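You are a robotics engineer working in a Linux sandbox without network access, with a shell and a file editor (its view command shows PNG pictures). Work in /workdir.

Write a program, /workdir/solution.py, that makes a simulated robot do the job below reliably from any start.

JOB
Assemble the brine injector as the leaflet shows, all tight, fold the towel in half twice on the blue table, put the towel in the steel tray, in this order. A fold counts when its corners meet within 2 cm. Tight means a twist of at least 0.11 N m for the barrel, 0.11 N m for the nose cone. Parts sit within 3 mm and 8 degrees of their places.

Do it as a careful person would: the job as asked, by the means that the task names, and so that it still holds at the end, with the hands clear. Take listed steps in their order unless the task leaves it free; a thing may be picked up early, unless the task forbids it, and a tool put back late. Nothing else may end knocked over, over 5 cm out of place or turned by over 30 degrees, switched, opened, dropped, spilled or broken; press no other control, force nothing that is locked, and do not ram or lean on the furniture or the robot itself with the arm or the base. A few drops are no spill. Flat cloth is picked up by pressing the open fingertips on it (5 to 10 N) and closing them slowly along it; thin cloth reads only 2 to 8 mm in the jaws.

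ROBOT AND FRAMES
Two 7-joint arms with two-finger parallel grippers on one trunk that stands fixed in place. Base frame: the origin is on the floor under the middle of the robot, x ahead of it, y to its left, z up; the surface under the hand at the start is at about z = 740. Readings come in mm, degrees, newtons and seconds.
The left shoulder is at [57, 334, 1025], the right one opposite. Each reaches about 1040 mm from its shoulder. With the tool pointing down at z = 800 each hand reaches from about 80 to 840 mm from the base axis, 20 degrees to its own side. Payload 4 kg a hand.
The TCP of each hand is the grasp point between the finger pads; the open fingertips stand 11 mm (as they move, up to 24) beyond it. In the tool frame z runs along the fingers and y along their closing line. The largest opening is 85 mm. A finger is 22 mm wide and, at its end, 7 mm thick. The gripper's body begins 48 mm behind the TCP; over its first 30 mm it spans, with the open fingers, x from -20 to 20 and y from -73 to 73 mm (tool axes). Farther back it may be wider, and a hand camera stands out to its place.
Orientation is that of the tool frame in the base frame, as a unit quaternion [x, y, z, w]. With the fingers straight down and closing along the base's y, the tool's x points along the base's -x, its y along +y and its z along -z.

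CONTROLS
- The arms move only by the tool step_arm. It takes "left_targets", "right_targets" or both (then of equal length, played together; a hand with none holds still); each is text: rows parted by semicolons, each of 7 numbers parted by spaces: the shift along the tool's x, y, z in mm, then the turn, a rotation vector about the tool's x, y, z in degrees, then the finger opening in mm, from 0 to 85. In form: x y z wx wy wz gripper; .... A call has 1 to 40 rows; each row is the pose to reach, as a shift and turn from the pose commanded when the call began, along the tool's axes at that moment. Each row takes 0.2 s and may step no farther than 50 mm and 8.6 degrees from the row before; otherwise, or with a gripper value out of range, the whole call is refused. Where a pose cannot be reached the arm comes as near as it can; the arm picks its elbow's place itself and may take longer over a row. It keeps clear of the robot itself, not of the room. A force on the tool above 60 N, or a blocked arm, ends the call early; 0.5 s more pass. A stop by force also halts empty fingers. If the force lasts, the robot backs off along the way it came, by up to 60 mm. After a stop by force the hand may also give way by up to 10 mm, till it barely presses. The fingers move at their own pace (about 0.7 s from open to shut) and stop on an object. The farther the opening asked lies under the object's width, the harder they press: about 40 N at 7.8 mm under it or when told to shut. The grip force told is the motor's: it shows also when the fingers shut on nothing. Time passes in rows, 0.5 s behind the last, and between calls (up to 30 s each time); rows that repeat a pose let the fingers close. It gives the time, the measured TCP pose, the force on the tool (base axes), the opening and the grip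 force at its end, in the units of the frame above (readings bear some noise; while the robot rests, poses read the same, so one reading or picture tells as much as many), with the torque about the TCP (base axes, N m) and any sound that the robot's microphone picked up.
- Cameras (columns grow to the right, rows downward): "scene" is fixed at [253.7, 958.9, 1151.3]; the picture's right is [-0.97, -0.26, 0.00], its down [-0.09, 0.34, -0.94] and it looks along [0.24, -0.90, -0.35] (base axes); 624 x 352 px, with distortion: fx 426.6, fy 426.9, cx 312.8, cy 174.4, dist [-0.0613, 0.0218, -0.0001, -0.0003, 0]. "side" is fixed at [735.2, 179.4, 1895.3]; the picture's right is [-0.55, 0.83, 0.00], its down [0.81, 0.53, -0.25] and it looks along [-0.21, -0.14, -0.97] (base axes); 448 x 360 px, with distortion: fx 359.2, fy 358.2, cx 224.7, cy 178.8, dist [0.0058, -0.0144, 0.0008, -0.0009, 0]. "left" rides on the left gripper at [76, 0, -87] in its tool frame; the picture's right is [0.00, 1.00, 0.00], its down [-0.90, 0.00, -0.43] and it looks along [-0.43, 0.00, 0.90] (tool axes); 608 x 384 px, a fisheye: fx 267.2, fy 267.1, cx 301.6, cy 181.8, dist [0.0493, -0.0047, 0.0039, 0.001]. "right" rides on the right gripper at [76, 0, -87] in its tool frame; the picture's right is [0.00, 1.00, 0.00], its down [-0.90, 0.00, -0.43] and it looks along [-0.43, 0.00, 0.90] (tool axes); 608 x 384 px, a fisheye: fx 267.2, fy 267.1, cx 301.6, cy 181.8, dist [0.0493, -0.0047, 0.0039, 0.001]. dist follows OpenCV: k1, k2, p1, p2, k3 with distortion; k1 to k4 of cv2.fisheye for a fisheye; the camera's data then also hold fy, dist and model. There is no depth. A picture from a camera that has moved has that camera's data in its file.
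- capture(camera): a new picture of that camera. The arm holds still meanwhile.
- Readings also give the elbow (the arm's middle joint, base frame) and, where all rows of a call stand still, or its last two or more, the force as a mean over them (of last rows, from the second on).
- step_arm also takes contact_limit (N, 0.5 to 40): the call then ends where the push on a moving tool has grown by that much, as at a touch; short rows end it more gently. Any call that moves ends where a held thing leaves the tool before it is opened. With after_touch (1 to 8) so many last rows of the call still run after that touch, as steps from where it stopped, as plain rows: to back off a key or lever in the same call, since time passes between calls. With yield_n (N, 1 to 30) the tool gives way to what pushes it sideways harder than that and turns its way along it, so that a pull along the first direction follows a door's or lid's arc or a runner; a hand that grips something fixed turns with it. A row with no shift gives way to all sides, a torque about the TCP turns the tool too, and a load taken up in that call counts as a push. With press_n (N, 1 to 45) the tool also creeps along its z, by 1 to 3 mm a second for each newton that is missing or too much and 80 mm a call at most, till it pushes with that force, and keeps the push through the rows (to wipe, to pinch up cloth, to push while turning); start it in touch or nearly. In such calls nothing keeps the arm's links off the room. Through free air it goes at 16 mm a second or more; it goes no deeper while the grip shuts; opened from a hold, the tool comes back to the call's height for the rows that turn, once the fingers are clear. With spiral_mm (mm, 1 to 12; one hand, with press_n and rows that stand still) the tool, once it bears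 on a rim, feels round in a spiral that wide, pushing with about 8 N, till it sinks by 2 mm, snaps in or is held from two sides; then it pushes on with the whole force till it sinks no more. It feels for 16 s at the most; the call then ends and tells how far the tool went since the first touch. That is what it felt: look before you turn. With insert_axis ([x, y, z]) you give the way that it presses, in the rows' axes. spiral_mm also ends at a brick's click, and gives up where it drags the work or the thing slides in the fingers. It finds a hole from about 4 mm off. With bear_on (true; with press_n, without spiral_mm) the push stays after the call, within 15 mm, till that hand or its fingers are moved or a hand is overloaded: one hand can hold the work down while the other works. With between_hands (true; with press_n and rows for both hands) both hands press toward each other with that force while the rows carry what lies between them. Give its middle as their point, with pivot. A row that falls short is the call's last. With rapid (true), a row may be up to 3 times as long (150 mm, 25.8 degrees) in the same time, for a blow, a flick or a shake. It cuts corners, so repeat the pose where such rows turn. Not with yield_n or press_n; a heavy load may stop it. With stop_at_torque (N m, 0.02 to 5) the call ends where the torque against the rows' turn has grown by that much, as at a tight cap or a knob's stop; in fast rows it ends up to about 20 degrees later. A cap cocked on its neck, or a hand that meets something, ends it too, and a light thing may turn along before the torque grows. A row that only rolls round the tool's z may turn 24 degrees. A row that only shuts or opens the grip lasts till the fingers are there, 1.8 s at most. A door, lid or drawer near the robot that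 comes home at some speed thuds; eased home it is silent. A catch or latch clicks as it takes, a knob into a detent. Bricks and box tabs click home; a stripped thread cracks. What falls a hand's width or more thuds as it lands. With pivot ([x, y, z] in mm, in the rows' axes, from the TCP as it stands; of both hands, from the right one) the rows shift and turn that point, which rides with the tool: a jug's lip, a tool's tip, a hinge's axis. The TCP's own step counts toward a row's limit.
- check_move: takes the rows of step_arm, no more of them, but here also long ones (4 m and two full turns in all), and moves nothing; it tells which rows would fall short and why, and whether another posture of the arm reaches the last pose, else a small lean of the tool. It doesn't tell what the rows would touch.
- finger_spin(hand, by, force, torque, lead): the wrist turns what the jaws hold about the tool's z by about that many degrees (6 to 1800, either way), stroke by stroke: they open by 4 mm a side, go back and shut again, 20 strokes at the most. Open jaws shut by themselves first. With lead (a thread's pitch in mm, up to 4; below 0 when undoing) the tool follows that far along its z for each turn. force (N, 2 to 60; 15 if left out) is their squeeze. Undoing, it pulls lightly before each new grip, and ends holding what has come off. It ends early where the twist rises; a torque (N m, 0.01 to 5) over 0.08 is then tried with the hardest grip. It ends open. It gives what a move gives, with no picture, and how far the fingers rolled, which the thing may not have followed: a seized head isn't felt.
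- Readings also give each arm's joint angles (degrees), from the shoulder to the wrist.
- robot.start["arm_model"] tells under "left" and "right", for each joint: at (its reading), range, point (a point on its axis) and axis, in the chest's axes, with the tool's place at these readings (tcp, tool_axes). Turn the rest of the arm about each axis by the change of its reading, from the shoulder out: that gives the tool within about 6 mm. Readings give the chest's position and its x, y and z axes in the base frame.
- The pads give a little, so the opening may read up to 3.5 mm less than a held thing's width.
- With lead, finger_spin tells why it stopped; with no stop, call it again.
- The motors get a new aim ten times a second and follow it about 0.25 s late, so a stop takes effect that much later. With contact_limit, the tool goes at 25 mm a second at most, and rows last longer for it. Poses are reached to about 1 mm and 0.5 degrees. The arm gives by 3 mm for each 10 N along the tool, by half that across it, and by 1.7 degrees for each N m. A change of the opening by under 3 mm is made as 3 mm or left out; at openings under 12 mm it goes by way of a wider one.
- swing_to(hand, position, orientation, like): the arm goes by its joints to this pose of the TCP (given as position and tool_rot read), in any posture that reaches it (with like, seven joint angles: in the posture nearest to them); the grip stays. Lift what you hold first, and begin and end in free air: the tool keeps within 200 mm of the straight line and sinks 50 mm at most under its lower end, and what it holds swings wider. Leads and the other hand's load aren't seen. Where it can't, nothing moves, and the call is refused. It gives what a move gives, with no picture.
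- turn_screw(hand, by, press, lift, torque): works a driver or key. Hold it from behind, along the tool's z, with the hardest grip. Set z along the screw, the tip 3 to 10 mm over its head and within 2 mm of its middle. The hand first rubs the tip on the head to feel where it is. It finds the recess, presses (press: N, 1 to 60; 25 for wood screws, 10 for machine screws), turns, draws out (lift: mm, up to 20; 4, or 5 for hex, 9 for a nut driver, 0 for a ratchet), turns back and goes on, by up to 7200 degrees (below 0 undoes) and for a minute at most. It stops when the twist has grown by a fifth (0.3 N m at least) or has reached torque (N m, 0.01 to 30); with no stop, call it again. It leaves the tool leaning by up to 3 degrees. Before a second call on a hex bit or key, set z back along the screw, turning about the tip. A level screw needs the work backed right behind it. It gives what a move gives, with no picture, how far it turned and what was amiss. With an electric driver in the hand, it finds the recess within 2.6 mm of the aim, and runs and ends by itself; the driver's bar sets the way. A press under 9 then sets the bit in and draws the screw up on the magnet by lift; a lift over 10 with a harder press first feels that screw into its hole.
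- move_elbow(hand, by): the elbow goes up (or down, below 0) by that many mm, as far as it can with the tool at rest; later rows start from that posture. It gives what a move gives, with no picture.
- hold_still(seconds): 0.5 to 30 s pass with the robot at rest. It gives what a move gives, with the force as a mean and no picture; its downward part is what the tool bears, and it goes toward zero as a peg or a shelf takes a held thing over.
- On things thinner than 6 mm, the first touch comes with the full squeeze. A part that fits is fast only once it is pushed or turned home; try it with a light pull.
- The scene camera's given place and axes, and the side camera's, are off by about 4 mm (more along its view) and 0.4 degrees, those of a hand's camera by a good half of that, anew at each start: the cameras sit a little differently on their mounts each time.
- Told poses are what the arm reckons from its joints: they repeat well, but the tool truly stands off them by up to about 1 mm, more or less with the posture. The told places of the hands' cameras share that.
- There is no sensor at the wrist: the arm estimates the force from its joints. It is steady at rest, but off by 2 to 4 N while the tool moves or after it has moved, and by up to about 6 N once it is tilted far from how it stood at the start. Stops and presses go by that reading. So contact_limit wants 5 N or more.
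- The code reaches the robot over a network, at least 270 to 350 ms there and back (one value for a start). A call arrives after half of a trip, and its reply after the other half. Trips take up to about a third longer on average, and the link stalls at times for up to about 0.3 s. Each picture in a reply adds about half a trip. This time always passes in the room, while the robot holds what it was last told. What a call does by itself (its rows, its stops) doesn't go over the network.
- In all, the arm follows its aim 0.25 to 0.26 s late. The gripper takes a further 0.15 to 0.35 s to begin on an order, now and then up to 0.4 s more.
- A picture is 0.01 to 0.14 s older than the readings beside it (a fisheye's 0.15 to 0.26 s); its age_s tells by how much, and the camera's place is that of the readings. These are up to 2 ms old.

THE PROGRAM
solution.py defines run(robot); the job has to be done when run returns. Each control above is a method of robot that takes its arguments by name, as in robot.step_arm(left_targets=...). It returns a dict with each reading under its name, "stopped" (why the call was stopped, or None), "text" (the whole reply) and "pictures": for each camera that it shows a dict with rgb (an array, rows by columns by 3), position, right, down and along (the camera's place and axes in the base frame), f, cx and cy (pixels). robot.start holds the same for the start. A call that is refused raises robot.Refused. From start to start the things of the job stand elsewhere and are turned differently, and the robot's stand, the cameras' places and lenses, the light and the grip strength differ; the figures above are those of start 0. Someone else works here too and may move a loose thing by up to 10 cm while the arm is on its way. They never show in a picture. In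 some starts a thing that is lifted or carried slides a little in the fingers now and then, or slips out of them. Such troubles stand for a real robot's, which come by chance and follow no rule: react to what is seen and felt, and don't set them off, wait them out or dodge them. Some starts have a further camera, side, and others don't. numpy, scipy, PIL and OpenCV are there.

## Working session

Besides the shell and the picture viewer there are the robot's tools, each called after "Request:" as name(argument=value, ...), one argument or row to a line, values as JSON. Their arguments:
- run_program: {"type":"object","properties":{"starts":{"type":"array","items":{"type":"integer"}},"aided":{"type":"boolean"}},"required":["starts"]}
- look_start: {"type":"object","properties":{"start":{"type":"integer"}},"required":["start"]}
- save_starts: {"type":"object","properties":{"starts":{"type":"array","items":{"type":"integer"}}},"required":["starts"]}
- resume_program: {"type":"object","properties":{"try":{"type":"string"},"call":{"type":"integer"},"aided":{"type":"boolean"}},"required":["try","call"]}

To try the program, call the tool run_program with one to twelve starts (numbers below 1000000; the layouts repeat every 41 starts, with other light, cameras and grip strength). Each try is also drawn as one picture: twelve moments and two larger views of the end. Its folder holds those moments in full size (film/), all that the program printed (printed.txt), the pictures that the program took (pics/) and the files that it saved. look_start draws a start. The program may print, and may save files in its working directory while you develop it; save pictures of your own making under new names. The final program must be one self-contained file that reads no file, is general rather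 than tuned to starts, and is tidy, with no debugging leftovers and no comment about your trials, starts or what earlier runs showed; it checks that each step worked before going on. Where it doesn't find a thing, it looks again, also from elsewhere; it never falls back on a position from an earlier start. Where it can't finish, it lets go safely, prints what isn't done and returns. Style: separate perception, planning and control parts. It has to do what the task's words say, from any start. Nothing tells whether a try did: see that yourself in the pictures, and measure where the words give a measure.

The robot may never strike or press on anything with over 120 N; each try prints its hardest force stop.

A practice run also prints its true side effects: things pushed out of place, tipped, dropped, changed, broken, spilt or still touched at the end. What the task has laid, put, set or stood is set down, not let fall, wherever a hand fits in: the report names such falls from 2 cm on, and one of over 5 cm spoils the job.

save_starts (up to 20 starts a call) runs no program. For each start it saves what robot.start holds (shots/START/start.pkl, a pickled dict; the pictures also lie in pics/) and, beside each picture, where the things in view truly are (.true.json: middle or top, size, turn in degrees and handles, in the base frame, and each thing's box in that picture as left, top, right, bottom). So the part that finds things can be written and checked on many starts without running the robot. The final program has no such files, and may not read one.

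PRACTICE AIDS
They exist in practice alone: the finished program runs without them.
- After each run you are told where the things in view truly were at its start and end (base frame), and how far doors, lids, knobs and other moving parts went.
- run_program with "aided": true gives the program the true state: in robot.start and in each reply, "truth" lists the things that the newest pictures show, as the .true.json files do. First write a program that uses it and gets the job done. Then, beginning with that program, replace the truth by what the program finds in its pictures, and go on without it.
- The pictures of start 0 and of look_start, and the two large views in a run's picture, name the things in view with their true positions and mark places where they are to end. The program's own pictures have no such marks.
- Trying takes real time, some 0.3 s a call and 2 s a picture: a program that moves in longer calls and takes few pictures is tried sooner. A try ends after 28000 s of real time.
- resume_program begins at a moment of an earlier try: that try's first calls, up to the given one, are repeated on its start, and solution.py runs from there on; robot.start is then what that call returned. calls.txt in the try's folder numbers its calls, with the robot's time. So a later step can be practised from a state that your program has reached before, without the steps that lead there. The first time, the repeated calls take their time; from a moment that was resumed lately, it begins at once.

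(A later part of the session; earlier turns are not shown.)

```bash
cd /workdir; cat src/c_shapes.py src/c_things.py
```

```text
def spaced(low, high, step):
    """Evenly spaced values from low to high, at most a step apart."""
    return np.linspace(low, high, int(math.ceil(abs(high - low) / step)) + 1)


def lattice(*axes):
    return np.stack(np.meshgrid(*axes, indexing="ij"), -1).reshape(-1, len(axes)).astype(float)


class Box:
    colour = None

    def __init__(self, low, high):
        self.low, self.high = np.minimum(low, high).astype(float), np.maximum(low, high).astype(float)
        self.vertices = lattice(*zip(self.low, self.high))
        self.skin = lattice(*np.linspace(self.low, self.high, 5).T)

    def distance(self, points):
        q = np.abs(points - (self.low + self.high) / 2) - (self.high - self.low) / 2
        return np.linalg.norm(np.maximum(q, 0), axis=-1) + np.minimum(q.max(-1), 0)

    def samples(self, step):
        return lattice(*(spaced(low, high, step) for low, high in zip(self.low, self.high)))


class Lathe:
    """A convex solid of revolution about z, given by (radius, height) rings."""

    CIRCLE = np.array([heading(a) for a in np.arange(0, 360, 7.5)])

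    def __init__(self, *rings, at=(0.0, 0.0), colour=None):
        self.colour = colour
        self.radii, self.heights = np.array(rings, float).T
        self.at = vec(*at, 0)
        self.vertices = self.skin = np.concatenate([self.at + r * self.CIRCLE + z * Z for r, z in rings])

    def distance(self, points):
        q = points - self.at
        radial = np.hypot(q[..., 0], q[..., 1]) - np.interp(q[..., 2], self.heights, self.radii)
        axial = np.maximum(self.heights[0] - q[..., 2], q[..., 2] - self.heights[-1])
        return np.hypot(np.maximum(radial, 0), np.maximum(axial, 0)) + np.minimum(np.maximum(radial, axial), 0)

    def samples(self, step):
        return np.concatenate([self.at + np.interp(z, self.heights, self.radii) * self.CIRCLE[::6] + z * Z
                               for z in spaced(self.heights[0], self.heights[-1], step)])


class Heap:
    """A convex solid that tapers upwards from a level outline."""

    colour = None

    def __init__(self, ring, height):
        self.vertices = self.skin = np.concatenate([ring, 0.7 * ring + 0.3 * ring.mean(0) + height * Z])
        self.planes = spatial.ConvexHull(self.vertices).equations

    def distance(self, points):
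        return (points @ self.planes[:, :3].T + self.planes[:, 3]).max(-1)


class Shape:
    """A union of convex pieces."""

    def __init__(self, *pieces):
        self.pieces = pieces
        self.vertices = np.concatenate([piece.vertices for piece in pieces])
        low, high = self.vertices.min(0), self.vertices.max(0)
        self.middle, self.height = (low + high) / 2, high[2]
        self.extent = np.linalg.norm(self.vertices - self.middle, axis=1).max()

    def distance(self, points):
        return np.min([piece.distance(points) for piece in self.pieces], axis=0)

    def samples(self, step=10.0):
        return np.concatenate([piece.samples(step) for piece in self.pieces])


class Body:
    """A shape at a pose. With play (three mm, three degrees, in the axes of frame) a fit may correct the pose."""

    def __init__(self, shape, pose, play=(0,) * 6, frame=None, colour=None):
        self.shape, self.pose, self.colour = shape, pose, colour
        self.play = np.array(play, float)
        self.frame = frame or Pose(pose @ shape.middle)

    @property
    def middle(self):
        return self.pose @ self.shape.middle

    @property
    def axis(self):
        return self.pose.R[:, 2]

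    def distance(self, points):
        return self.shape.distance(self.pose.inverse() @ points)

    def at(self, pose, play=(0,) * 6, frame=None):
        return Body(self.shape, pose, play, frame, self.colour)


# ---------------------------------------------------------------------------
# The hand and the things of the job. Parts are given upright, as assembled, with z = 0 at their lower end.
# ---------------------------------------------------------------------------

TABLE_Z = 740.0
CAMERA = Pose(vec(76, 0, -87), turn(Y, -25.73) @ turn(Z, 90))


def fingertip(opening):
    """How far the fingertips stand beyond the TCP."""
    return math.sqrt(57.15 ** 2 - (opening / 2 - 5.4) ** 2) - 32.5


def hand_shape(opening):
    """The parts of a hand that can hide things from a camera."""
    half, tip = opening / 2, fingertip(opening)
    sides = [box for s in (-1, 1) for box in (
        Box((-11.5, s * half, tip - 38), (11.5, s * (half + 7.5), tip + 0.5)),
        Box((-9.5, s * half, tip - 38), (9.5, s * (half + 13), tip - 6)),
        Box((-19, s * half, tip - 62), (19, s * (half + 34), tip - 35)))]
    return Shape(*sides, Box((-20, -45, -100), (20, 45, -47)), Lathe((45, -310), (40, -100)),
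                 Box((62, -20, -118), (100, 20, -92)))


def on_table(x, y, yaw=0.0):
    return Pose(vec(x, y, TABLE_Z), turn(Z, yaw))


TABLE = Body(Shape(Box((-1500, -1500, -200), (1500, 1500, 0))), on_table(0, 0))
TABLE_TOP = Shape(Box((-350, -625, -1), (350, 625, 0)))
STAND = Shape(Box((-70, -55, 0), (40, 55, 12)),
              *(Box((8.6 * i, 22 * j, 12), (16.1 * i, 42 * j, 82.5)) for i in (-1, 1) for j in (-1, 1)),
              *(Box((-8.6, 29 * j, 12), (8.6, 42 * j, 22)) for j in (-1, 1)), Lathe((3.2, 12), (3.2, 20), at=(-52, 0)))
BOARD = Shape(Box((-155, -60, 0), (155, 60, 10)))
BOARD_PEGS = Shape(*(Lathe((2.8, 10), (2.8, top), at=at) for at, top in (((0, -33), 19), ((0, 33), 31), ((-60, 33), 23))),
                   *(Box((125 + 9 * s, -28, 10), (125 + 14 * s, 28, 18)) for s in (-1, 1)))
TRAY = Shape(Box((-127, -107, 0), (127, 107, 4)), *(Box((123 * s, -107, 0), (127 * s, 107, 25)) for s in (-1, 1)),
             *(Box((-127, 103 * s, 0), (127, 107 * s, 25)) for s in (-1, 1)))
LEAFLET_LEAN = turn(Y, -63)
LEAFLET = Shape(Box((0, -212, -4), (298, 212, 2)))


@dataclasses.dataclass(frozen=True)
class Grip:
    """A stretch along a part's z that the pads may hold."""

    low: float
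    high: float
    width: float
    wing: float = 0.0  # how far out along the part's y it lies; there the pads close along x only


@dataclasses.dataclass(eq=False)
class Part:
    name: str
    colour: str
    pieces: tuple
    grips: tuple
    seat: float  # height of its lower end over the table, once assembled
    entry: float  # the same, where it first meets what takes it
    bearer: str  # the thing that takes it
    joint: str = "loose"  # or "push", "screw"
    place: float = 0.0  # along the stand's x
    slide: float = 0.0  # the last of its way, where no hand fits in
    bore: float = 0.0  # radius of a blind hole in the lower end
    either_way_up: bool = False
    wings: bool = False  # it has a side, along its y, that has to line up with the forks
    holder: tuple = ()  # where the drying board has a holder for it

    def __post_init__(self):
        self.shape = Shape(*self.pieces)

    def at(self, pose, play=(0,) * 6, frame=None):
        return Body(self.shape, pose, play, frame, self.colour)


PLUNGER = Part("plunger", "black", (Box((-8, -28, 0), (8, 28, 16)), Lathe((4, 16), (4, 119), colour="steel")),
               (Grip(70, 119, 8),), 12, 83, "stand", wings=True, holder=(125, 0))
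COLLAR = Part("dose collar", "purple", (Lathe((10.5, 0), (10.5, 14)),),
              (Grip(0, 14, 21),), 28, 131, "plunger", slide=26, either_way_up=True)
SPRING = Part("return spring", "steel", (Lathe((6.3, 0), (6.3, 28)),),
              (Grip(0, 28, 13.5),), 42, 131, "plunger", slide=5, either_way_up=True)
CAP = Part("winged cap", "red", (Lathe((18, 0), (18, 7)), Lathe((13.3, 7), (13.3, 15)),
                                 Box((-7.5, 18, 0), (7.5, 40, 15)), Box((-7.5, -18, 0), (7.5, -40, 15))),
           (Grip(0, 7, 36), Grip(0, 15, 15, 31), Grip(0, 15, 15, -31)), 70, 131, "plunger", wings=True)
PISTON = Part("piston", "yellow", (Lathe((13, 0), (13, 16.5), (10, 19)),),
              (Grip(0, 16.5, 26),), 119, 131, "plunger", "push", bore=4)
BARREL = Part("barrel", "steel", (Lathe((16.5, 0), (16.5, 80)),),
              (Grip(0, 80, 33),), 77, 138, "piston", "screw", either_way_up=True)
CONE = Part("nose cone", "green", (Lathe((20.5, 0), (20.5, 15.5), (4.5, 23)), Lathe((3.6, 23), (3.6, 32))),
            (Grip(0, 15.5, 41),), 145, 157, "barrel", "screw")
NEEDLE = Part("needle", "brass", (Lathe((7, 0), (7, 17.5), (3, 20)), Lathe((1.9, 20), (1.9, 62), colour="steel")),
              (Grip(0, 17.5, 14),), 168, 177, "nose cone", "push", holder=(60, -33))
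GUARD = Part("needle guard", "orange", (Lathe((7, 0), (7, 51.5), (6, 53)),),
             (Grip(0, 51.5, 14),), 183, 231, "needle", "push", bore=4)
NOZZLE = Part("wide nozzle", "black", (Lathe((7.5, 0), (7.5, 20)), Lathe((3.5, 20), (3.5, 40))),
              (Grip(0, 20, 15), Grip(23, 40, 7)), 12, 20, "stand", "push", place=-52)
PARTS = (PLUNGER, COLLAR, SPRING, CAP, PISTON, BARREL, CONE, NEEDLE, GUARD, NOZZLE)
PART_NAMED = {part.name: part for part in PARTS}
```

```bash
cd /workdir; cat src/d_view.py src/e_fit.py
```

```text
# ---------------------------------------------------------------------------
# Perception: pictures and colours
# ---------------------------------------------------------------------------

TABLE_BLUE = vec(0.55, 0.665, 0.82)


def over(value, level, width):
    """A soft step from 0 to 1 around the level."""
    return np.clip(0.5 + (value - level) / (2 * width), 0, 1)


def under(value, level, width):
    return 1 - over(value, level, width)


def hue_within(u, v, low, high, strength):
    """Tints whose direction in the plane of u and v lies between two angles, and that are at least so strong."""
    off = np.abs(wrap(np.degrees(np.arctan2(v, u)) - (low + high) / 2))
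    return under(off, (high - low) / 2, 6) * over(np.hypot(u, v), strength, 0.3 * strength)


# u = log(red / green), v = log(blue / green), light = 1 for white.
COLOURS = {
    "blue": lambda u, v, light: hue_within(u, v, 105, 160, 0.15) * over(light, 0.22, 0.06),
    "wood": lambda u, v, light: hue_within(u, v, -80, -35, 0.14) * under(np.hypot(u, v), 0.52, 0.1),
    "white": lambda u, v, light: under(np.hypot(u, v), 0.15, 0.06) * over(light, 0.55, 0.15),
    "purple": lambda u, v, light: hue_within(u, v, 30, 100, 0.3) * over(light, 0.11, 0.05),
    "red": lambda u, v, light: hue_within(u, v, -22, 24, 0.36) * over(light, 0.12, 0.05),
    "orange": lambda u, v, light: hue_within(u, v, -59, -26, 0.52) * over(light, 0.2, 0.06),
    "yellow": lambda u, v, light: hue_within(u, v, -102, -69, 0.56) * over(light, 0.22, 0.08),
    "brass": lambda u, v, light: hue_within(u, v, -90, -58, 0.56) * over(light, 0.12, 0.05),
    "green": lambda u, v, light: hue_within(u, v, -178, -108, 0.22) * over(light, 0.13, 0.05),
    "stripe": lambda u, v, light: over(u, 0.28, 0.17),
    "cloth": lambda u, v, light: over(u - v, -0.16, 0.12),
    "black": lambda u, v, light: under(light, 0.46, 0.1) * under(np.hypot(u, v), 0.18, 0.06),
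    "steel": lambda u, v, light: under(np.hypot(u, v), 0.16, 0.06) * over(light, 0.25, 0.15),
}
GREYS = ("white", "black", "steel")


def disc(radius):
    return cv2.getStructuringElement(cv2.MORPH_ELLIPSE, (2 * radius + 1,) * 2)


class View:
    """A picture with its camera."""

    def __init__(self, picture, table_colour=None):
        self.hiding = []
        self.rgb = np.ascontiguousarray(picture["rgb"]).astype(np.uint8)
        axes = np.array([picture["right"], picture["down"], picture["along"]], float).T
        self.pose = Pose(picture["position"], Rotation.from_matrix(axes).as_matrix())
        self.focal = vec(picture["f"], picture.get("fy", picture["f"]))
        self.centre = vec(picture["cx"], picture["cy"])
        self.dist = np.array(picture.get("dist", np.zeros(5)), float)
        self.fisheye = picture.get("model") == "fisheye"
        self.table_colour = self._table_colour(table_colour)
        colours = self.rgb.astype(np.float32) * np.float32(TABLE_BLUE / self.table_colour)
        smooth = cv2.GaussianBlur(colours, (0, 0), 0.8)
        self.light = smooth.mean(2)
        self.tint = np.log((smooth[..., ::2] + 0.02) / (smooth[..., 1:2] + 0.02))
        self.shades = cv2.GaussianBlur(colours, (0, 0), 0.5) @ np.float32([[45, 150, 60], [45, -150, 60], [45, 0, -120]])
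        self._likeness = {}

    def _table_colour(self, known):
        """The table's colour in this picture; it sets the white balance and the brightness."""
        pixels = cv2.blur(self.rgb, (5, 5))[::4, ::4].reshape(-1, 3) + 1.0
        pixels = pixels[pixels[:, 1] > 50]
        tints = np.log(pixels[:, ::2] / pixels[:, 1:2])
        if known is not None:
            near = np.linalg.norm(tints - np.log(known[::2] / known[1]), axis=1) < 0.09
            return known * np.median(pixels[near, 1]) / known[1] if near.sum() > 600 else known
        blueness = tints[:, 1] - tints[:, 0]
        mode = np.median(tints[blueness > np.percentile(blueness, 80)], axis=0)
        for _ in range(5):
            near = np.linalg.norm(tints - mode, axis=1) < 0.1
            mode = tints[near].mean(0)
        return np.median(pixels[near], axis=0)

    def likeness(self, colour):
        """For each pixel, how much it looks like this colour (0 to 1)."""
        if colour not in self._likeness:
            self._likeness = dict(list(self._likeness.items())[-2:])
            self._likeness[colour] = np.float32(COLOURS[colour](self.tint[..., 0], self.tint[..., 1], self.light))
        return self._likeness[colour]

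    def silhouette(self, bodies, grow=0):
        """A mask of the pixels that these bodies cover."""
        mask = np.zeros(self.light.shape, np.uint8)
        for body in bodies:
            for piece in body.shape.pieces:
                points = body.pose @ (piece.vertices if body.shape.extent < 70 else piece.skin)
                depths = (points - self.pose.p) @ self.pose.R[:, 2]
                points = points[depths > np.maximum(0.15 * np.linalg.norm(points - self.pose.p, axis=1), 12)]
                if len(points) > 2:
                    cv2.fillConvexPoly(mask, cv2.convexHull(np.int32(16 * self.project(points))), 1, shift=4)
        return (cv2.dilate(mask, disc(grow)) if grow else mask) > 0

    def without(self, *bodies):
        """This view with whatever these bodies cover left out."""
        view = copy.copy(self)
        view.hiding, view.open_to_view = [*self.hiding, *bodies], self.open_to_view & ~self.silhouette(bodies, 3)
        return view

    def open_to_view(self):
        """A mask of the pixels that show the room rather than a hand."""
        pixels = np.stack(np.meshgrid(*map(np.arange, self.light.shape[::-1])), -1)
        return self.shows(pixels) & ~self.silhouette(self.hiding, 4)

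    def edges(self):
        """How plain an edge is (0 to 1) at each pixel, for six directions across it."""
        dx, dy = (cv2.Sobel(self.shades, cv2.CV_32F, *order, ksize=3) / 4 for order in ((1, 0), (0, 1)))
        slopes = [np.linalg.norm(c * dx + s * dy, axis=-1) for c, s, _ in np.float32([heading(a) for a in range(0, 180, 30)])]
        return np.array([cv2.GaussianBlur(np.clip((slopes[i] - 0.7 * slopes[i - 3] - 3) / 12, 0, 1), (0, 0), 0.9)
                         for i in range(6)], np.float16)

    def shows(self, pixels):
        """Which of these pixels lie in the picture."""
        inside = ((pixels > 3) & (pixels < np.array(self.rgb.shape[1::-1]) - 4)).all(-1)
        return inside & (np.linalg.norm(pixels - self.centre, axis=-1) < 0.47 * self.rgb.shape[1] + 999 * (not self.fisheye))

    def project(self, points):
        """Pixels of points given in the base frame."""
        q = (np.asarray(points, float) - self.pose.p) @ self.pose.R
        k = self.dist
        if self.fisheye:
            r = np.maximum(np.hypot(q[..., 0], q[..., 1]), 1e-9)
            t = np.arctan2(r, q[..., 2])
            t2 = t * t
            xy = q[..., :2] * (t * (1 + t2 * (k[0] + t2 * (k[1] + t2 * (k[2] + t2 * k[3])))) / r)[..., None]
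        else:
            xy = np.clip(q[..., :2] / np.maximum(q[..., 2:], 1e-6), -1.6, 1.6)
            r2 = (xy ** 2).sum(-1, keepdims=True)
            xy = xy * (1 + r2 * (k[0] + r2 * k[1]))
        return xy * self.focal + self.centre

    def rays(self, pixels):
        """Unit directions in the base frame through these pixels."""
        xy = (np.asarray(pixels, float) - self.centre) / self.focal
        rd = np.maximum(np.hypot(xy[..., 0], xy[..., 1]), 1e-9)
        k, t = self.dist, rd.copy()
        for _ in range(10):
            t2 = t * t
            t = rd / (1 + t2 * (k[0] + t2 * (k[1] + (t2 * (k[2] + t2 * k[3]) if self.fisheye else 0))))
        t = t if self.fisheye else np.arctan(t)
        q = np.concatenate([xy * (np.sin(t) / rd)[..., None], np.cos(t)[..., None]], -1)
        return q @ self.pose.R.T

    def on_level(self, pixels, z):
        """Where the rays through these pixels meet the height z."""
        d = self.rays(pixels)
        return self.pose.p + d * ((z - self.pose.p[2]) / np.minimum(d[..., 2:], -1e-3))


def hull_sides(flat):
    """Indices of a flat point set's convex hull, and each side's outward normal and offset."""
    order = cv2.convexHull(flat.astype(np.float32), returnPoints=False)[:, 0]
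    sides = np.roll(flat[order], -1, axis=0) - flat[order]
    normals = units(sides[:, ::-1] * [1, -1])
    return order, normals, (normals * flat[order]).sum(1)


def outline(shape, pose, eye, hiding=(), spacing=1.3):
    """Points on a shape's silhouette as seen from the eye, the direction out of the shape at each, and whose piece."""
    towards = pose @ shape.middle - eye
    depth = norm(towards)
    frame = align(Z, towards)

    def flatten(points):
        q = (points - eye) @ frame
        return depth * q[:, :2] / np.maximum(q[:, 2:], 5.0)

    corners = [pose @ piece.vertices for piece in shape.pieces]
    hulls = [hull_sides(flatten(c)) for c in corners]
    points, outwards, owners = [], [], []
    for i, (vertices, (order, normals, _)) in enumerate(zip(corners, hulls)):
        ring = vertices[np.append(order, order[0])]
        run = np.append(0, np.cumsum(np.linalg.norm(np.diff(flatten(ring), axis=0), axis=1)))
        stops = np.arange(spacing / 2, run[-1], spacing)
        found = np.stack([np.interp(stops, run, ring[:, k]) for k in range(3)], 1)
        out = normals[np.searchsorted(run, stops) - 1]
        probe = flatten(found) + 0.8 * out
        keep = np.ones(len(found), bool)
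        for j, (_, other, offsets) in enumerate(hulls):
            if j != i:
                keep &= (probe @ other.T - offsets).max(1) > 0
        points.append(found[keep])
        outwards.append(out[keep] @ frame[:, :2].T)
        owners.append(np.full(keep.sum(), i))
    points, outwards, owners = map(np.concatenate, (points, outwards, owners))
    seen = ~hidden(points + outwards, eye, hiding) & ~hidden(points - outwards, eye, hiding)
    return points[seen], outwards[seen], owners[seen]


def hidden(points, eye, bodies):
    """Which points lie behind one of these bodies."""
    result = np.zeros(len(points), bool)
    ranges = np.linalg.norm(points - eye, axis=1)
    rays = (points - eye) / ranges[:, None]
    for body in bodies:
        inverse = body.pose.inverse()
        start, local = inverse @ eye, rays @ body.pose.R
        for piece in body.shape.pieces:
            middle = piece.vertices.mean(0)
            size = np.linalg.norm(piece.vertices - middle, axis=1).max()
            along = local @ (middle - start)
            near = ~result & (norm(middle - start) ** 2 - along ** 2 < size ** 2) & (along - size < ranges)
            if near.any():
                steps = along[near, None] + np.linspace(-size, size, int(min(size, 40)) + 4)
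                inside = piece.distance(start + local[near, None] * steps[..., None]) < 0.3
                result[near] = (inside & (steps > 10) & (steps < ranges[near, None] - 2.5)).any(1)
    return result


def sample(image, pixels):
    pixels = pixels.astype(np.float32)
    return cv2.remap(image, pixels[..., 0], pixels[..., 1], cv2.INTER_LINEAR, borderMode=cv2.BORDER_REPLICATE)


class Sighting:
    """A body in a view. The view's pose may be corrected through a mount."""

    STEP = 0.5

    def __init__(self, view, body, mount=None, hiding=(), spacing=1.3, weight=1.0):
        self.view, self.body, self.mount = view, body, mount
        self.hiding, self.spacing, self.weight = hiding, spacing, weight
        self.support = 0.0

    @property
    def camera(self):
        return self.view.pose @ self.mount.pose if self.mount else self.view.pose

    def project(self, points):
        return self.view.project((self.view.pose @ self.camera.inverse()) @ points)

    def measure(self, reach):
        """Look for the edge within reach (pixels) of each point of the predicted outline."""
        pose = self.body.pose
        points, outwards, owners = outline(self.body.shape, pose, self.camera.p, self.hiding, self.spacing)
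        pixels = self.project(points)
        seen = self.view.shows(pixels)
        points, outwards, owners, pixels = points[seen], outwards[seen], owners[seen], pixels[seen]
        self.local, self.pixels = pose.inverse() @ points, pixels
        if not len(points):
            self.normals, self.edges, self.trust = pixels, pixels, np.zeros(0)
            return
        along = units(self.project(points + 0.1 * units(np.cross(outwards, points - self.camera.p))) - pixels)
        normals = along[:, ::-1] * [1, -1]
        normals *= np.sign(((self.project(points + 0.1 * outwards) - pixels) * normals).sum(1))[:, None]
        offsets = np.arange(-reach - 2, reach + 2.01, self.STEP)
        line = pixels[:, None] + normals[:, None] * offsets[:, None]
        profile = sum(sample(self.view.shades, line + k * along[:, None]) for k in (-1, 0, 1)) / 3
        strength = np.linalg.norm(profile[:, 4:] - profile[:, :-4], axis=-1)
        score = np.minimum(strength, 30 + 0.2 * strength)[:, 2:-2]
        for i, piece in enumerate(self.body.shape.pieces):
            colour = piece.colour or self.body.colour
            if colour and (owners == i).any():
                belongs = sample(self.view.likeness(colour), line[owners == i])
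                score[owners == i] *= (0.3 if colour in GREYS else 0.1) + np.clip(belongs[:, :-8] - belongs[:, 8:], 0, 1)
        peaks = (strength[:, 2:-2] >= strength[:, 1:-3]) & (strength[:, 2:-2] >= strength[:, 3:-1])
        score = score * peaks * np.exp(-0.5 * (offsets[4:-4] / reach) ** 2)
        rows, best = np.arange(len(points)), score.argmax(1)
        before, at, after = (strength[rows, best + k] for k in (1, 2, 3))
        shift = np.clip(0.5 * (before - after) / np.minimum(before - 2 * at + after, -1e-3), -1, 1)
        self.normals = normals
        self.edges = pixels + normals * (offsets[4:-4][best] + shift * self.STEP)[:, None]
        self.trust = np.clip((score[rows, best] - 2) / 10, 0, 1)

    def linearise(self):
        """Edge errors in pixels, the points, and how a shift of each changes its error."""
        points = self.body.pose @ self.local
        pixels = self.project(points)
        slope = np.stack([((self.project(points + 0.1 * e) - pixels) * self.normals).sum(1) * 10 for e in (X, Y, Z)], 1)
        return ((pixels - self.edges) * self.normals).sum(1), points, slope


def twist_rows(points, slope, frame):
    slope = slope @ frame.R
    return np.hstack([slope, np.radians(np.cross(frame.inverse() @ points, slope))])


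def fit(sightings, reaches=(6, 4, 2.5, 2, 1.5)):
    """Move the bodies and mounts, within their play, till their outlines lie on the edges in the pictures.

    Each sighting's support becomes the share of its outline that is borne out."""
    free = list({id(b): b for s in sightings for b in (s.body, s.mount) if b is not None and b.play.any()}.values())
    slots = {id(b): slice(6 * i, 6 * i + 6) for i, b in enumerate(free)}
    stiffness = 1 / np.maximum(np.concatenate([b.play for b in free] or [[]]), 1e-4) ** 2
    origins, state = [b.pose for b in free], np.zeros(6 * len(free))
    for reach in reaches:
        for s in sightings:
            s.measure(reach)
        for _ in range(3 if free else 0):
            normal, gradient = np.diag(stiffness), stiffness * state
            for s in sightings:
                errors, points, slope = s.linearise()
                rows = np.zeros((len(errors), len(state)))
                if id(s.body) in slots:
                    rows[:, slots[id(s.body)]] = twist_rows(points, slope, s.body.frame)
                if id(s.mount) in slots:
                    rows[:, slots[id(s.mount)]] = -twist_rows(points, slope, s.view.pose @ s.mount.frame)
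                weights = s.weight * s.trust / (1 + (errors / (0.35 * reach)) ** 2) ** 2
                normal, gradient = normal + rows.T @ (rows * weights[:, None]), gradient + rows.T @ (weights * errors)
            state = state - np.linalg.solve(normal, gradient)
            for body, origin in zip(free, origins):
                step = state[slots[id(body)]]
                body.pose = body.frame @ Pose(step[:3], from_rotvec(step[3:])) @ body.frame.inverse() @ origin
    for s in sightings:
        errors = s.linearise()[0]
        s.support = float((s.trust * np.exp(-0.5 * errors ** 2)).sum() / max(len(errors), 12))
    return float(np.average([s.support for s in sightings], weights=[len(s.trust) + 1 for s in sightings]))



def loose_mount(shift, turn_by=0.0):
    """Stands for the error in a camera's pose."""
    return Body(None, Pose(np.zeros(3)), (shift,) * 3 + (turn_by,) * 3, frame=Pose(np.zeros(3)))


def camera_mount(views, opening):
    """The correction of a hand camera's told pose, from where it sees the pads of its own fingers."""
    half, tip = opening / 2, fingertip(opening) - 2.3
    pads = Shape(*(box for s in (-1, 1) for box in (Box((-11, s * half, tip - 37), (11, s * (half + 6.6), tip)),
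                                                    Box((-8.9, s * (half + 5), tip - 37), (8.9, s * (half + 12.3), tip - 8)))))
    links = Shape(*(Box((-18, s * (half - 3), tip - 68), (18, s * (half + 35), tip - 31)) for s in (-1, 1)))
    best = None
    for depth in (0, -5, 5):
        mount = loose_mount(3.0)
        mount.pose = Pose(depth * Z)
        hands = [view.pose @ CAMERA.inverse() for view in views]
        support = fit([Sighting(view, Body(pads, hand), mount, [Body(links, hand)]) for view, hand in zip(views, hands)],
                      (12, 8, 5, 3, 2, 1.5))
        if best is None or support > best[0]:
            best = support, mount.pose
    return best[1]
```

```bash
cd /workdir; cat src/f_furniture.py src/g_parts.py
```

```text
# ---------------------------------------------------------------------------
# Perception: the large things
# ---------------------------------------------------------------------------

class TopView:
    """The pictures' values laid out on a level grid over the work place; NaN where no picture shows it."""

    LOW, HIGH = vec(0, -950), vec(1300, 950)

    def __init__(self, views, values, z=TABLE_Z, step=4.0):
        self.step = step
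        self.points = np.stack(np.meshgrid(*(np.arange(a, b, step) for a, b in zip(self.LOW, self.HIGH)), [z],
                                           indexing="ij"), -1)[:, :, 0]
        total, weights = 0, 0
        for view in views:
            pixels = view.project(self.points)
            weight = (sample(np.float32(view.open_to_view), pixels) > 0.9) * view.shows(pixels) / (
                (self.points - view.pose.p) ** 2).sum(-1) ** 2
            total, weights = total + weight * sample(values(view), pixels), weights + weight
        self.values = np.where(weights > 0, total / np.maximum(weights, 1e-30), np.nan)

    def at(self, points):
        cells = np.clip(np.rint((points[..., :2] - self.LOW) / self.step), 0, np.array(self.values.shape) - 1).astype(int)
        return self.values[cells[..., 0], cells[..., 1]]


def frame_points(low, high, z, count=5):
    """Points along the sides of a level rectangle."""
    grid = lattice(*np.linspace(low, high, count).T, [z])
    return grid[(np.isclose(grid[:, :2], low) | np.isclose(grid[:, :2], high)).any(1)]


def locate(views, marks, yaws):
    """The pose on the table at which each (colour, points, sign) of the marks best agrees with the pictures."""
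    layers = [(TopView(views, lambda view: sign * (2 * view.likeness(colour) - 1), TABLE_Z + z), points[points[:, 2] == z],
               len(points)) for colour, points, sign in marks for z in np.unique(points[:, 2])]

    def best(spots, yaws):
        scores = np.array([sum(np.nansum(top.at(spots[:, None] + points @ turn(Z, yaw).T), 1) / count
                               for top, points, count in layers) for yaw in yaws]) / len(marks)
        i, j = np.unravel_index(scores.argmax(), scores.shape)
        return spots[j], yaws[i], scores[i, j]

    spot, yaw, _ = best(lattice(np.arange(250, 1050, 12), np.arange(-700, 700, 12), [0]), yaws)
    for reach in (24, 8):
        spot, yaw, score = best(spot + lattice(*[np.linspace(-reach, reach, 13)] * 2, [0]), yaw + np.linspace(-reach, reach, 9) / 4)
    return on_table(*spot[:2], yaw), score


def locate_slab(views, colour, low, high, z, yaws):
    """A rectangular thing that lies on the blue table."""
    low, high = vec(*low), vec(*high)
    inside = np.concatenate([frame_points(low + 7, high - 7, z, 7), frame_points(low + 25, high - 25, z, 4)])
    return locate(views, [(colour, inside, 1), ("blue", inside, -1), (colour, frame_points(low - 9, high + 9, z, 7), -1),
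                          ("blue", frame_points(low - 14, high + 14, z, 7), 1)], yaws)


def locate_table(views):
    half = vec(350, 625)
    return locate(views, [("blue", frame_points(8 - half, half - 8, 0, 15), 1),
                          ("blue", frame_points(-8 - half, half + 8, 0, 15), -1)], np.arange(-8, 9, 2))


def locate_leaflet(views):
    sheet = lattice([8, 30, 80, 140], np.linspace(-200, 200, 11), [0])
    beside = np.concatenate([lattice([-12], np.linspace(-200, 200, 11), [0]), lattice([10, 30, 50], (-222, 222), [0])])
    sheet, beside = (np.round(points @ LEAFLET_LEAN.T) for points in (sheet, beside))
    return locate(views, [("white", sheet, 1), ("blue", sheet, -1), ("blue", beside * [1, 1, 0] + np.maximum(beside, 0) * Z, 1)],
                  np.arange(-45, 46, 5))


def refine(body, views, play, hiding=(), reaches=(7, 5, 3, 2)):
    """The body moved on to its outline in the pictures, and how well they bear it out."""
    body = body.at(body.pose, play)
    support = fit([Sighting(view, body, hiding=[*view.hiding, *hiding], spacing=max(1.3, body.shape.extent / 30))
                   for view in views], reaches)
    return body.at(body.pose), support


def find_stand(views, hiding=()):
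    plate, score = locate_slab(views, "white", (-55, -55), (55, 55), 12, np.arange(-45, 45, 9))
    options = [Body(STAND, plate @ Pose(np.zeros(3), turn(Z, yaw)) @ Pose(15 * X), colour="white") for yaw in (0, 90, 180, 270)]
    return max((refine(body, views, (8, 8, 0, 0, 0, 5), hiding) for body in options), key=lambda found: found[1])[0], score


def heap_round(points, height):
    """The towel as a heap over these points of the table."""
    ring = cv2.approxPolyDP(cv2.convexHull(np.float32(points[:, :2])), 3, True)[:, 0]
    middle = (ring.min(0) + ring.max(0)) / 2
    return Body(Shape(Heap(np.pad(ring - middle, ((0, 0), (0, 1))), height)), on_table(*middle))


def find_towel(views, things):
    """The towel, by its red stripes on white, or None."""
    views = [view.without(things["leaflet"], things["stand"]) for view in views]
    stripe, white = (TopView(views, lambda view: view.likeness(colour), TABLE_Z + 12) for colour in ("stripe", "white"))
    layers = [np.uint8(np.nan_to_num(top.values) > 0.45) for top in (stripe, white)]
    checked = (layers[0] | layers[1]) & cv2.dilate(layers[0], disc(5)) & cv2.dilate(layers[1], disc(3))
    checked = cv2.morphologyEx(checked & (things["table top"].distance(stripe.points) < 30), cv2.MORPH_CLOSE, disc(2))
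    labels, count = ndimage.label(cv2.morphologyEx(checked, cv2.MORPH_OPEN, disc(2)))
    sizes = ndimage.sum(layers[0], labels, range(1, count + 1))
    return heap_round(stripe.points[labels == 1 + sizes.argmax()], 55) if count and sizes.max() > 100 else None


def find_furniture(views):
    """The large things by name, each with the score of its match."""
    table, score = locate_table(views)
    found = {"table top": (refine(Body(TABLE_TOP, table, colour="blue"), views, (15, 15, 0, 0, 0, 2))[0], score)}
    board, score = locate_slab(views, "wood", (-155, -60), (155, 60), 10, np.arange(-90, 90, 5))
    found["board"] = refine(Body(BOARD, board, colour="wood"), views, (8, 8, 0, 0, 0, 3))[0], score
    tray, score = locate_slab(views, "white", (-127, -107), (127, 107), 20, np.arange(-90, 90, 6))
    found["tray"] = refine(Body(TRAY, tray, colour="steel"), views, (8, 8, 0, 0, 0, 3))[0], score
    leaflet, score = locate_leaflet([view.without(found["tray"][0]) for view in views])
    found["leaflet"] = Body(LEAFLET, leaflet @ Pose(np.zeros(3), LEAFLET_LEAN)), score
    found["stand"] = find_stand([view.without(found["tray"][0], found["leaflet"][0]) for view in views])
    return found


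# ---------------------------------------------------------------------------
# Perception: the parts
# ---------------------------------------------------------------------------

def known_edges(view, bodies):
    """How far the edges of these bodies' boxes account for each of the view's edges."""
    drawn = np.zeros(view.edges.shape, np.uint8)
    for body, piece in ((body, piece) for body in bodies for piece in body.shape.pieces if isinstance(piece, Box)):
        for i, j in ((i, i | bit) for i in range(8) for bit in (1, 2, 4) if not i & bit):
            points = body.pose @ np.linspace(piece.vertices[i], piece.vertices[j], 2 + int(body.shape.extent / 30))
            for a, b in itertools.pairwise(view.project(points)):
                if norm(b - a) < 200:
                    cv2.line(drawn[(round(bearing(b - a) / 30) + 3) % 6], np.int32(a + 0.5), np.int32(b + 0.5), 1, 5)
    return (drawn | np.roll(drawn, 1, 0) | np.roll(drawn, -1, 0)) * np.float32(0.85)


class Evidence:
    """What one view says for and against a part at each pixel, given the other things that are known."""

    def __init__(self, view, part, things):
        self.view, self.part = view, part
        others = {name: body for name, body in things.items() if name not in ("table", "table top", "board", part.name)}
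        self.hiding = [*view.hiding, *(body for name, body in others.items() if name != "towel")]
        taken = view.silhouette([body for name, body in others.items() if name in PART_NAMED], 1) | ~view.open_to_view
        stand = view.silhouette([things["stand"]], 1)
        cluttered = view.silhouette([others[name] for name in ("towel", "leaflet", "tray") if name in others], 2)
        self.edges = view.edges * np.float32(view.open_to_view)
        if part.colour in GREYS:
            cluttered |= ~view.silhouette([things["table top"]])
            self.edges = self.edges * (1 - known_edges(view, [things[name] for name in ("stand", "board", "table top")]))
            self.edges *= np.where(taken | cluttered, np.float32(0.25), np.float32(1))
        self.regions = {}
        for colour in {piece.colour or part.colour for piece in part.pieces}:
            region = 2 * (self.shine(stand) if colour == "steel" else view.likeness(colour)) - 1
            doubtful = cluttered if colour in GREYS else (cluttered | stand) & (region < 0)
            self.regions[colour] = np.where(taken | doubtful, np.float32(-0.1), region)

    def shine(self, stand):
        """Steel is grey or full of glints; against the stand it is the cooler of the two."""
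        warmth = self.view.tint[..., 0] - self.view.tint[..., 1]
        cooler = under(warmth, np.median(warmth[stand]) - 0.045, 0.03) if stand.any() else 0
        grey = self.view.likeness("steel") * np.where(stand, np.maximum(cooler, 0.4), 1)
        return np.float32(np.maximum(grey, over(cv2.GaussianBlur(self.edges.max(0), (0, 0), 2.5), 0.65, 0.12)))

    def scores(self, R, middles):
        """How well the part, turned as R, fits with its middle at each of these nearby points."""
        shape, view, centre = self.part.shape, self.view, middles.mean(0)
        pose = Pose(centre - R @ shape.middle, R)
        points, outwards, owners = outline(shape, pose, view.pose.p, spacing=shape.extent / 8)
        rim = view.project(points)
        normals = units(view.project(points + outwards) - rim)
        shifts = (view.project(middles) - view.project(centre))[:, None]
        height, width = view.light.shape

        def cells(pixels):
            moved = np.rint(pixels + shifts).astype(int)
            return np.clip(moved[..., 1], 0, height - 1), np.clip(moved[..., 0], 0, width - 1)

        directions = np.rint(np.degrees(np.arctan2(normals[:, 1], normals[:, 0])) / 30).astype(int) % 6
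        total = self.edges[(directions, *cells(rim))].sum(1)
        for i, piece in enumerate(shape.pieces):
            region, own = self.regions[piece.colour or self.part.colour], owners == i
            core = (rim[own] + view.project(pose @ piece.vertices.mean(0))) / 2
            total += (region[cells(rim[own] - 1.6 * normals[own])] + region[cells(core)]).sum(1) / 2
            total -= np.maximum(region[cells(rim[own] + 2.2 * normals[own])], 0).sum(1)
        return total / (2 * max(len(rim), 1))

    def ends_agree(self, body):
        """Above zero where a part with a blind hole shows a dark end and a full end where it should."""
        agreement = 0.0
        for end, side in ((0, -1), (body.shape.height, 1)):
            spots = body.pose @ (end * Z + 0.45 * self.part.bore * Lathe.CIRCLE[::6])
            facing = side * body.axis @ unit(self.view.pose.p - spots[0])
            if self.part.bore and facing > 0.2 and not hidden(spots, self.view.pose.p, self.hiding).any():
                pixels = self.view.project(np.stack([spots, body.pose @ body.shape.samples(30)[:8]]))
                own = self.view.light[self.view.silhouette([body])]
                brightness = sample(self.view.light, pixels)[0].mean() / np.percentile(own, 60) if len(own) else 0.7
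                agreement += side * np.clip((brightness - 0.68) / 0.2, -1, 1) * min(facing / 0.4, 1)
        return agreement


def match(evidence, body, reaches):
    """Fit a part's body to the views within its play; returns how well they then bear it out."""
    support = fit([Sighting(e.view, body, hiding=e.hiding, spacing=max(1.0, body.shape.extent / 22)) for e in evidence], reaches)
    return 0.4 * support + 0.6 * np.mean([e.scores(body.pose.R, body.middle[None])[0] + 0.06 * e.ends_agree(body) for e in evidence])


def lies_of(part):
    """The ways in which a part may be turned where it rests, each with how unusual that is."""
    length = part.shape.extent
    lies = []
    for tilt in (0, 25, 50, 75, 90, 105, 130, 155, 180)[:5 if part.either_way_up else 9]:
        if (part.wings and tilt not in (0, 90, 180)) or (length > 20 and part is not CONE and tilt in (25, 50, 130, 155)):
            continue
        step = 360 if tilt in (0, 180) and not part.wings else 12 if length > 20 and tilt in (0, 75, 90, 105, 180) else 30
        span = 180 if (part.wings and tilt != 90) or (part.either_way_up and tilt == 90) else 360
        lies += [(turn(Z, yaw) @ turn(Y, tilt), 0.03 * (tilt % 90 > 0) + 0.02 * (tilt > 110)) for yaw in range(0, span, step)]
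    return lies


def level_under(point, things):
    """The height of what a thing at this point rests on."""
    tops = [things[name].pose.p[2] + things[name].shape.pieces[0].high[2] for name in ("board", "stand") if name in things
            and things[name].shape.pieces[0].distance(things[name].pose.inverse() @ vec(*point[:2], TABLE_Z + 5)) < 0]
    return max(tops, default=TABLE_Z)


def resting(part, middle, R, level):
    """The pose of a part turned as R, its middle over a point, its lowest point on a level."""
    lowest = ((part.shape.vertices - part.shape.middle) @ R[2]).min()
    return Pose(vec(*middle[:2], level - lowest) - R @ part.shape.middle, R)


def recognise(part, views, spot, things, reach):
    """The part as it best fits the pictures within reach of a spot, and its score."""
    views = [view for view in views if sample(np.float32(view.open_to_view), view.project(spot[None, None]))[0, 0] > 0.5]
    views = sorted(views, key=lambda view: norm(view.pose.p - spot))[:3]
    if not views:
        return None, 0.0
    evidence = [Evidence(view, part, things) for view in views]
    fixed = [things[name] for name in ("table", "board", "stand") if name in things]
    offsets = lattice(*[spaced(-reach, reach, max(2, reach / 11))] * 2, (0, 11))
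    guesses = []
    for R, oddness in lies_of(part):
        middles = resting(part, spot, R, TABLE_Z) @ part.shape.middle + offsets
        scores = np.mean([e.scores(R, middles) for e in evidence], axis=0) - oddness
        guesses.append((scores.max(), Pose(middles[scores.argmax()] - R @ part.shape.middle, R)))
    guesses.sort(key=lambda guess: -guess[0])

    def gap(pose):
        return min(thing.distance(pose @ part.shape.samples(6)).min() for thing in fixed)

    def judged(pose, play):
        body = part.at(pose, play)
        score = match(evidence, body, (5, 3, 2, 1.5))
        toppled = part.shape.height < 35 and not part.either_way_up and body.axis[2] < 0.5
        return score - 0.03 * max(abs(gap(body.pose)) - 2, 0) - 0.04 * toppled, body

    starts, results = [], []
    for rough, pose in guesses:
        if len(starts) < 4 and rough > guesses[0][0] - 0.15 and all(angle_between(pose.R[:, 2], s.R[:, 2]) > 40 for s in starts):
            starts.append(pose)
    if part.name in things and norm((things[part.name].middle - spot)[:2]) < reach:
        starts.append(things[part.name].pose)
    for pose in starts:
        score, body = judged(pose, (5, 5, 4, 12, 12, 12))
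        results.append((score - 0.025, body))
        tilt = angle_between(body.axis, Z)
        if abs(wrap(tilt, 90)) < 15:
            upright = round(tilt / 90) != 1
            R = align(body.axis, Z * np.sign(body.axis[2]) if upright else body.axis * [1, 1, 0]) @ body.pose.R
            results.append(judged(resting(part, body.middle, R, level_under(body.middle, things)), (5, 5, 0.3, 0, 0, 12)))
    score, body = max(results, key=lambda result: result[0])
    sight = unit(unit(body.middle - views[0].pose.p) - Z)
    return part.at(body.pose.shifted(sight * gap(body.pose) * (0 < gap(body.pose) < 5))), score


def likely_spots(part, views, things, count=6):
    """Places on the table where the pictures show a patch of the part's colour."""
    def shown(view):
        return np.maximum(Evidence(view, part, things).regions[part.colour], 0) * ~view.silhouette([things["leaflet"]], 12)

    top = TopView(views, shown, TABLE_Z + 14, step=3.0)
    inside = np.abs(things["table top"].pose.inverse() @ top.points) < TABLE_TOP.vertices.max(0) + (-9, -9, 99)
    patches, girth = np.nan_to_num(top.values) * inside.all(-1), np.ptp(part.pieces[0].vertices, axis=0).min()
    strength = ndimage.gaussian_filter(patches, girth / 8) - 0.8 * ndimage.gaussian_filter(patches, part.shape.extent / 2)
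    spots = []
    while len(spots) < count and strength.max() > 0.07:
        peak = top.points[np.unravel_index(strength.argmax(), strength.shape)]
        near = np.linalg.norm(top.points - peak, axis=-1) < 1.4 * part.shape.extent + 8
        spots.append(np.average(top.points[near], axis=0, weights=np.maximum(strength[near], 1e-4) ** 2))
        strength[near] = 0
    return spots


def search(part, views, things):
    """The best match for the part anywhere on the table, and its score."""
    spots = [things["board"].pose @ vec(*side * vec(*part.holder), 20) for side in (1, -1) if part.holder]
    spots += likely_spots(part, views, things)
    if part.colour == "steel":
        spots += [things["stand"].pose @ vec(x, y, 20) for x in (-45, 5) for y in (-30, 30)]
    best = None, 0.0
    for spot in spots:
        body, score = recognise(part, views, spot, things, 14 + 0.4 * part.shape.extent)
        remoteness = max(min(norm(view.pose.p - spot) for view in views) - 380, 0) / 800
        best = max(best, (body, score - remoteness), key=lambda found: found[1])
        if best[1] > 0.62:
            break
    return best


class StandViews:
    """Pictures of the stand from the working hand and the helping hand, their cameras set right by what is known there."""

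    def __init__(self, views, things, bearer, hiding=()):
        stand = things["stand"]
        self.target = stand if bearer == "stand" else things[bearer].at(things[bearer].pose, (1.2, 1.2, 1.2, 0.3, 0.3, 0))
        self.cameras = list(zip(views[::-1], (loose_mount(1.5, 0.2), loose_mount(0.7, 0.1))))
        self.others = [body for name, body in things.items() if name not in ("table", "table top", "board")]
        self.known = [Sighting(view, body, mount, [*view.hiding, *hiding, *(b for b in self.others if b is not own)], spacing, weight)
                      for view, mount in self.cameras
                      for body, own, spacing, weight in ((self.target, things[bearer], 1.0, 1.0), (stand, stand, 3.0, 0.15))]
        fit(self.known, (7, 5, 3, 2))

    def sightings(self, body, steady=False):
        return [Sighting(view, body, Body(None, mount.pose, frame=mount.frame) if steady else mount, [*view.hiding, *self.others], 0.8)
                for view, mount in self.cameras]

    def best_fit(self, guesses, reaches):
        """Of these (body, doubt) the one that fits best, moved on to its outline, and its support less its doubt."""
        return max(((body, fit(self.sightings(body, True), reaches) - doubt) for body, doubt in guesses), key=lambda found: found[1])

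    def held(self, part, pose, tool):
        """A held part near the pose that it should have, and its support. It may have slid or swung between the pads."""
        pads = tool @ Pose(12 * Z)
        body, support = self.best_fit([(part.at(pose, (2, 0.5, 2, 0.3, 0.45, 0.45), pads), 0)], (3.5, 2.5, 2, 1.5))
        if support < 0.62:
            slides = [pads @ Pose(vec(x, 0, z), turn(Y, swing)) @ pads.inverse() for x, z, swing in itertools.chain(
                lattice((-5, 0, 5), (-5, 0, 5, 10), [0]), lattice([0], (0, 6), (-30, -20, -10, 10, 20, 30)))]
            slid = self.best_fit([(part.at(slide @ pose, (3, 0.5, 3, 0.3, 2, 0.6), pads), 0.1) for slide in slides], (6, 4, 2.5, 1.5))
            body, support = max((body, support), slid, key=lambda found: found[1])
        fit(self.known + self.sightings(body), (2, 1.5))
        return body, support

    def seated(self, part, pose):
        """A part on the stand at or above this pose, and its support."""
        guesses = [(part.at(pose.shifted(rise * Z), (0.7, 0.7, 3, 0.2, 0.2, 1)), rise / 150) for rise in (0, 5, 10)]
        return self.best_fit(guesses, (4, 2.5, 2, 1.5))
```

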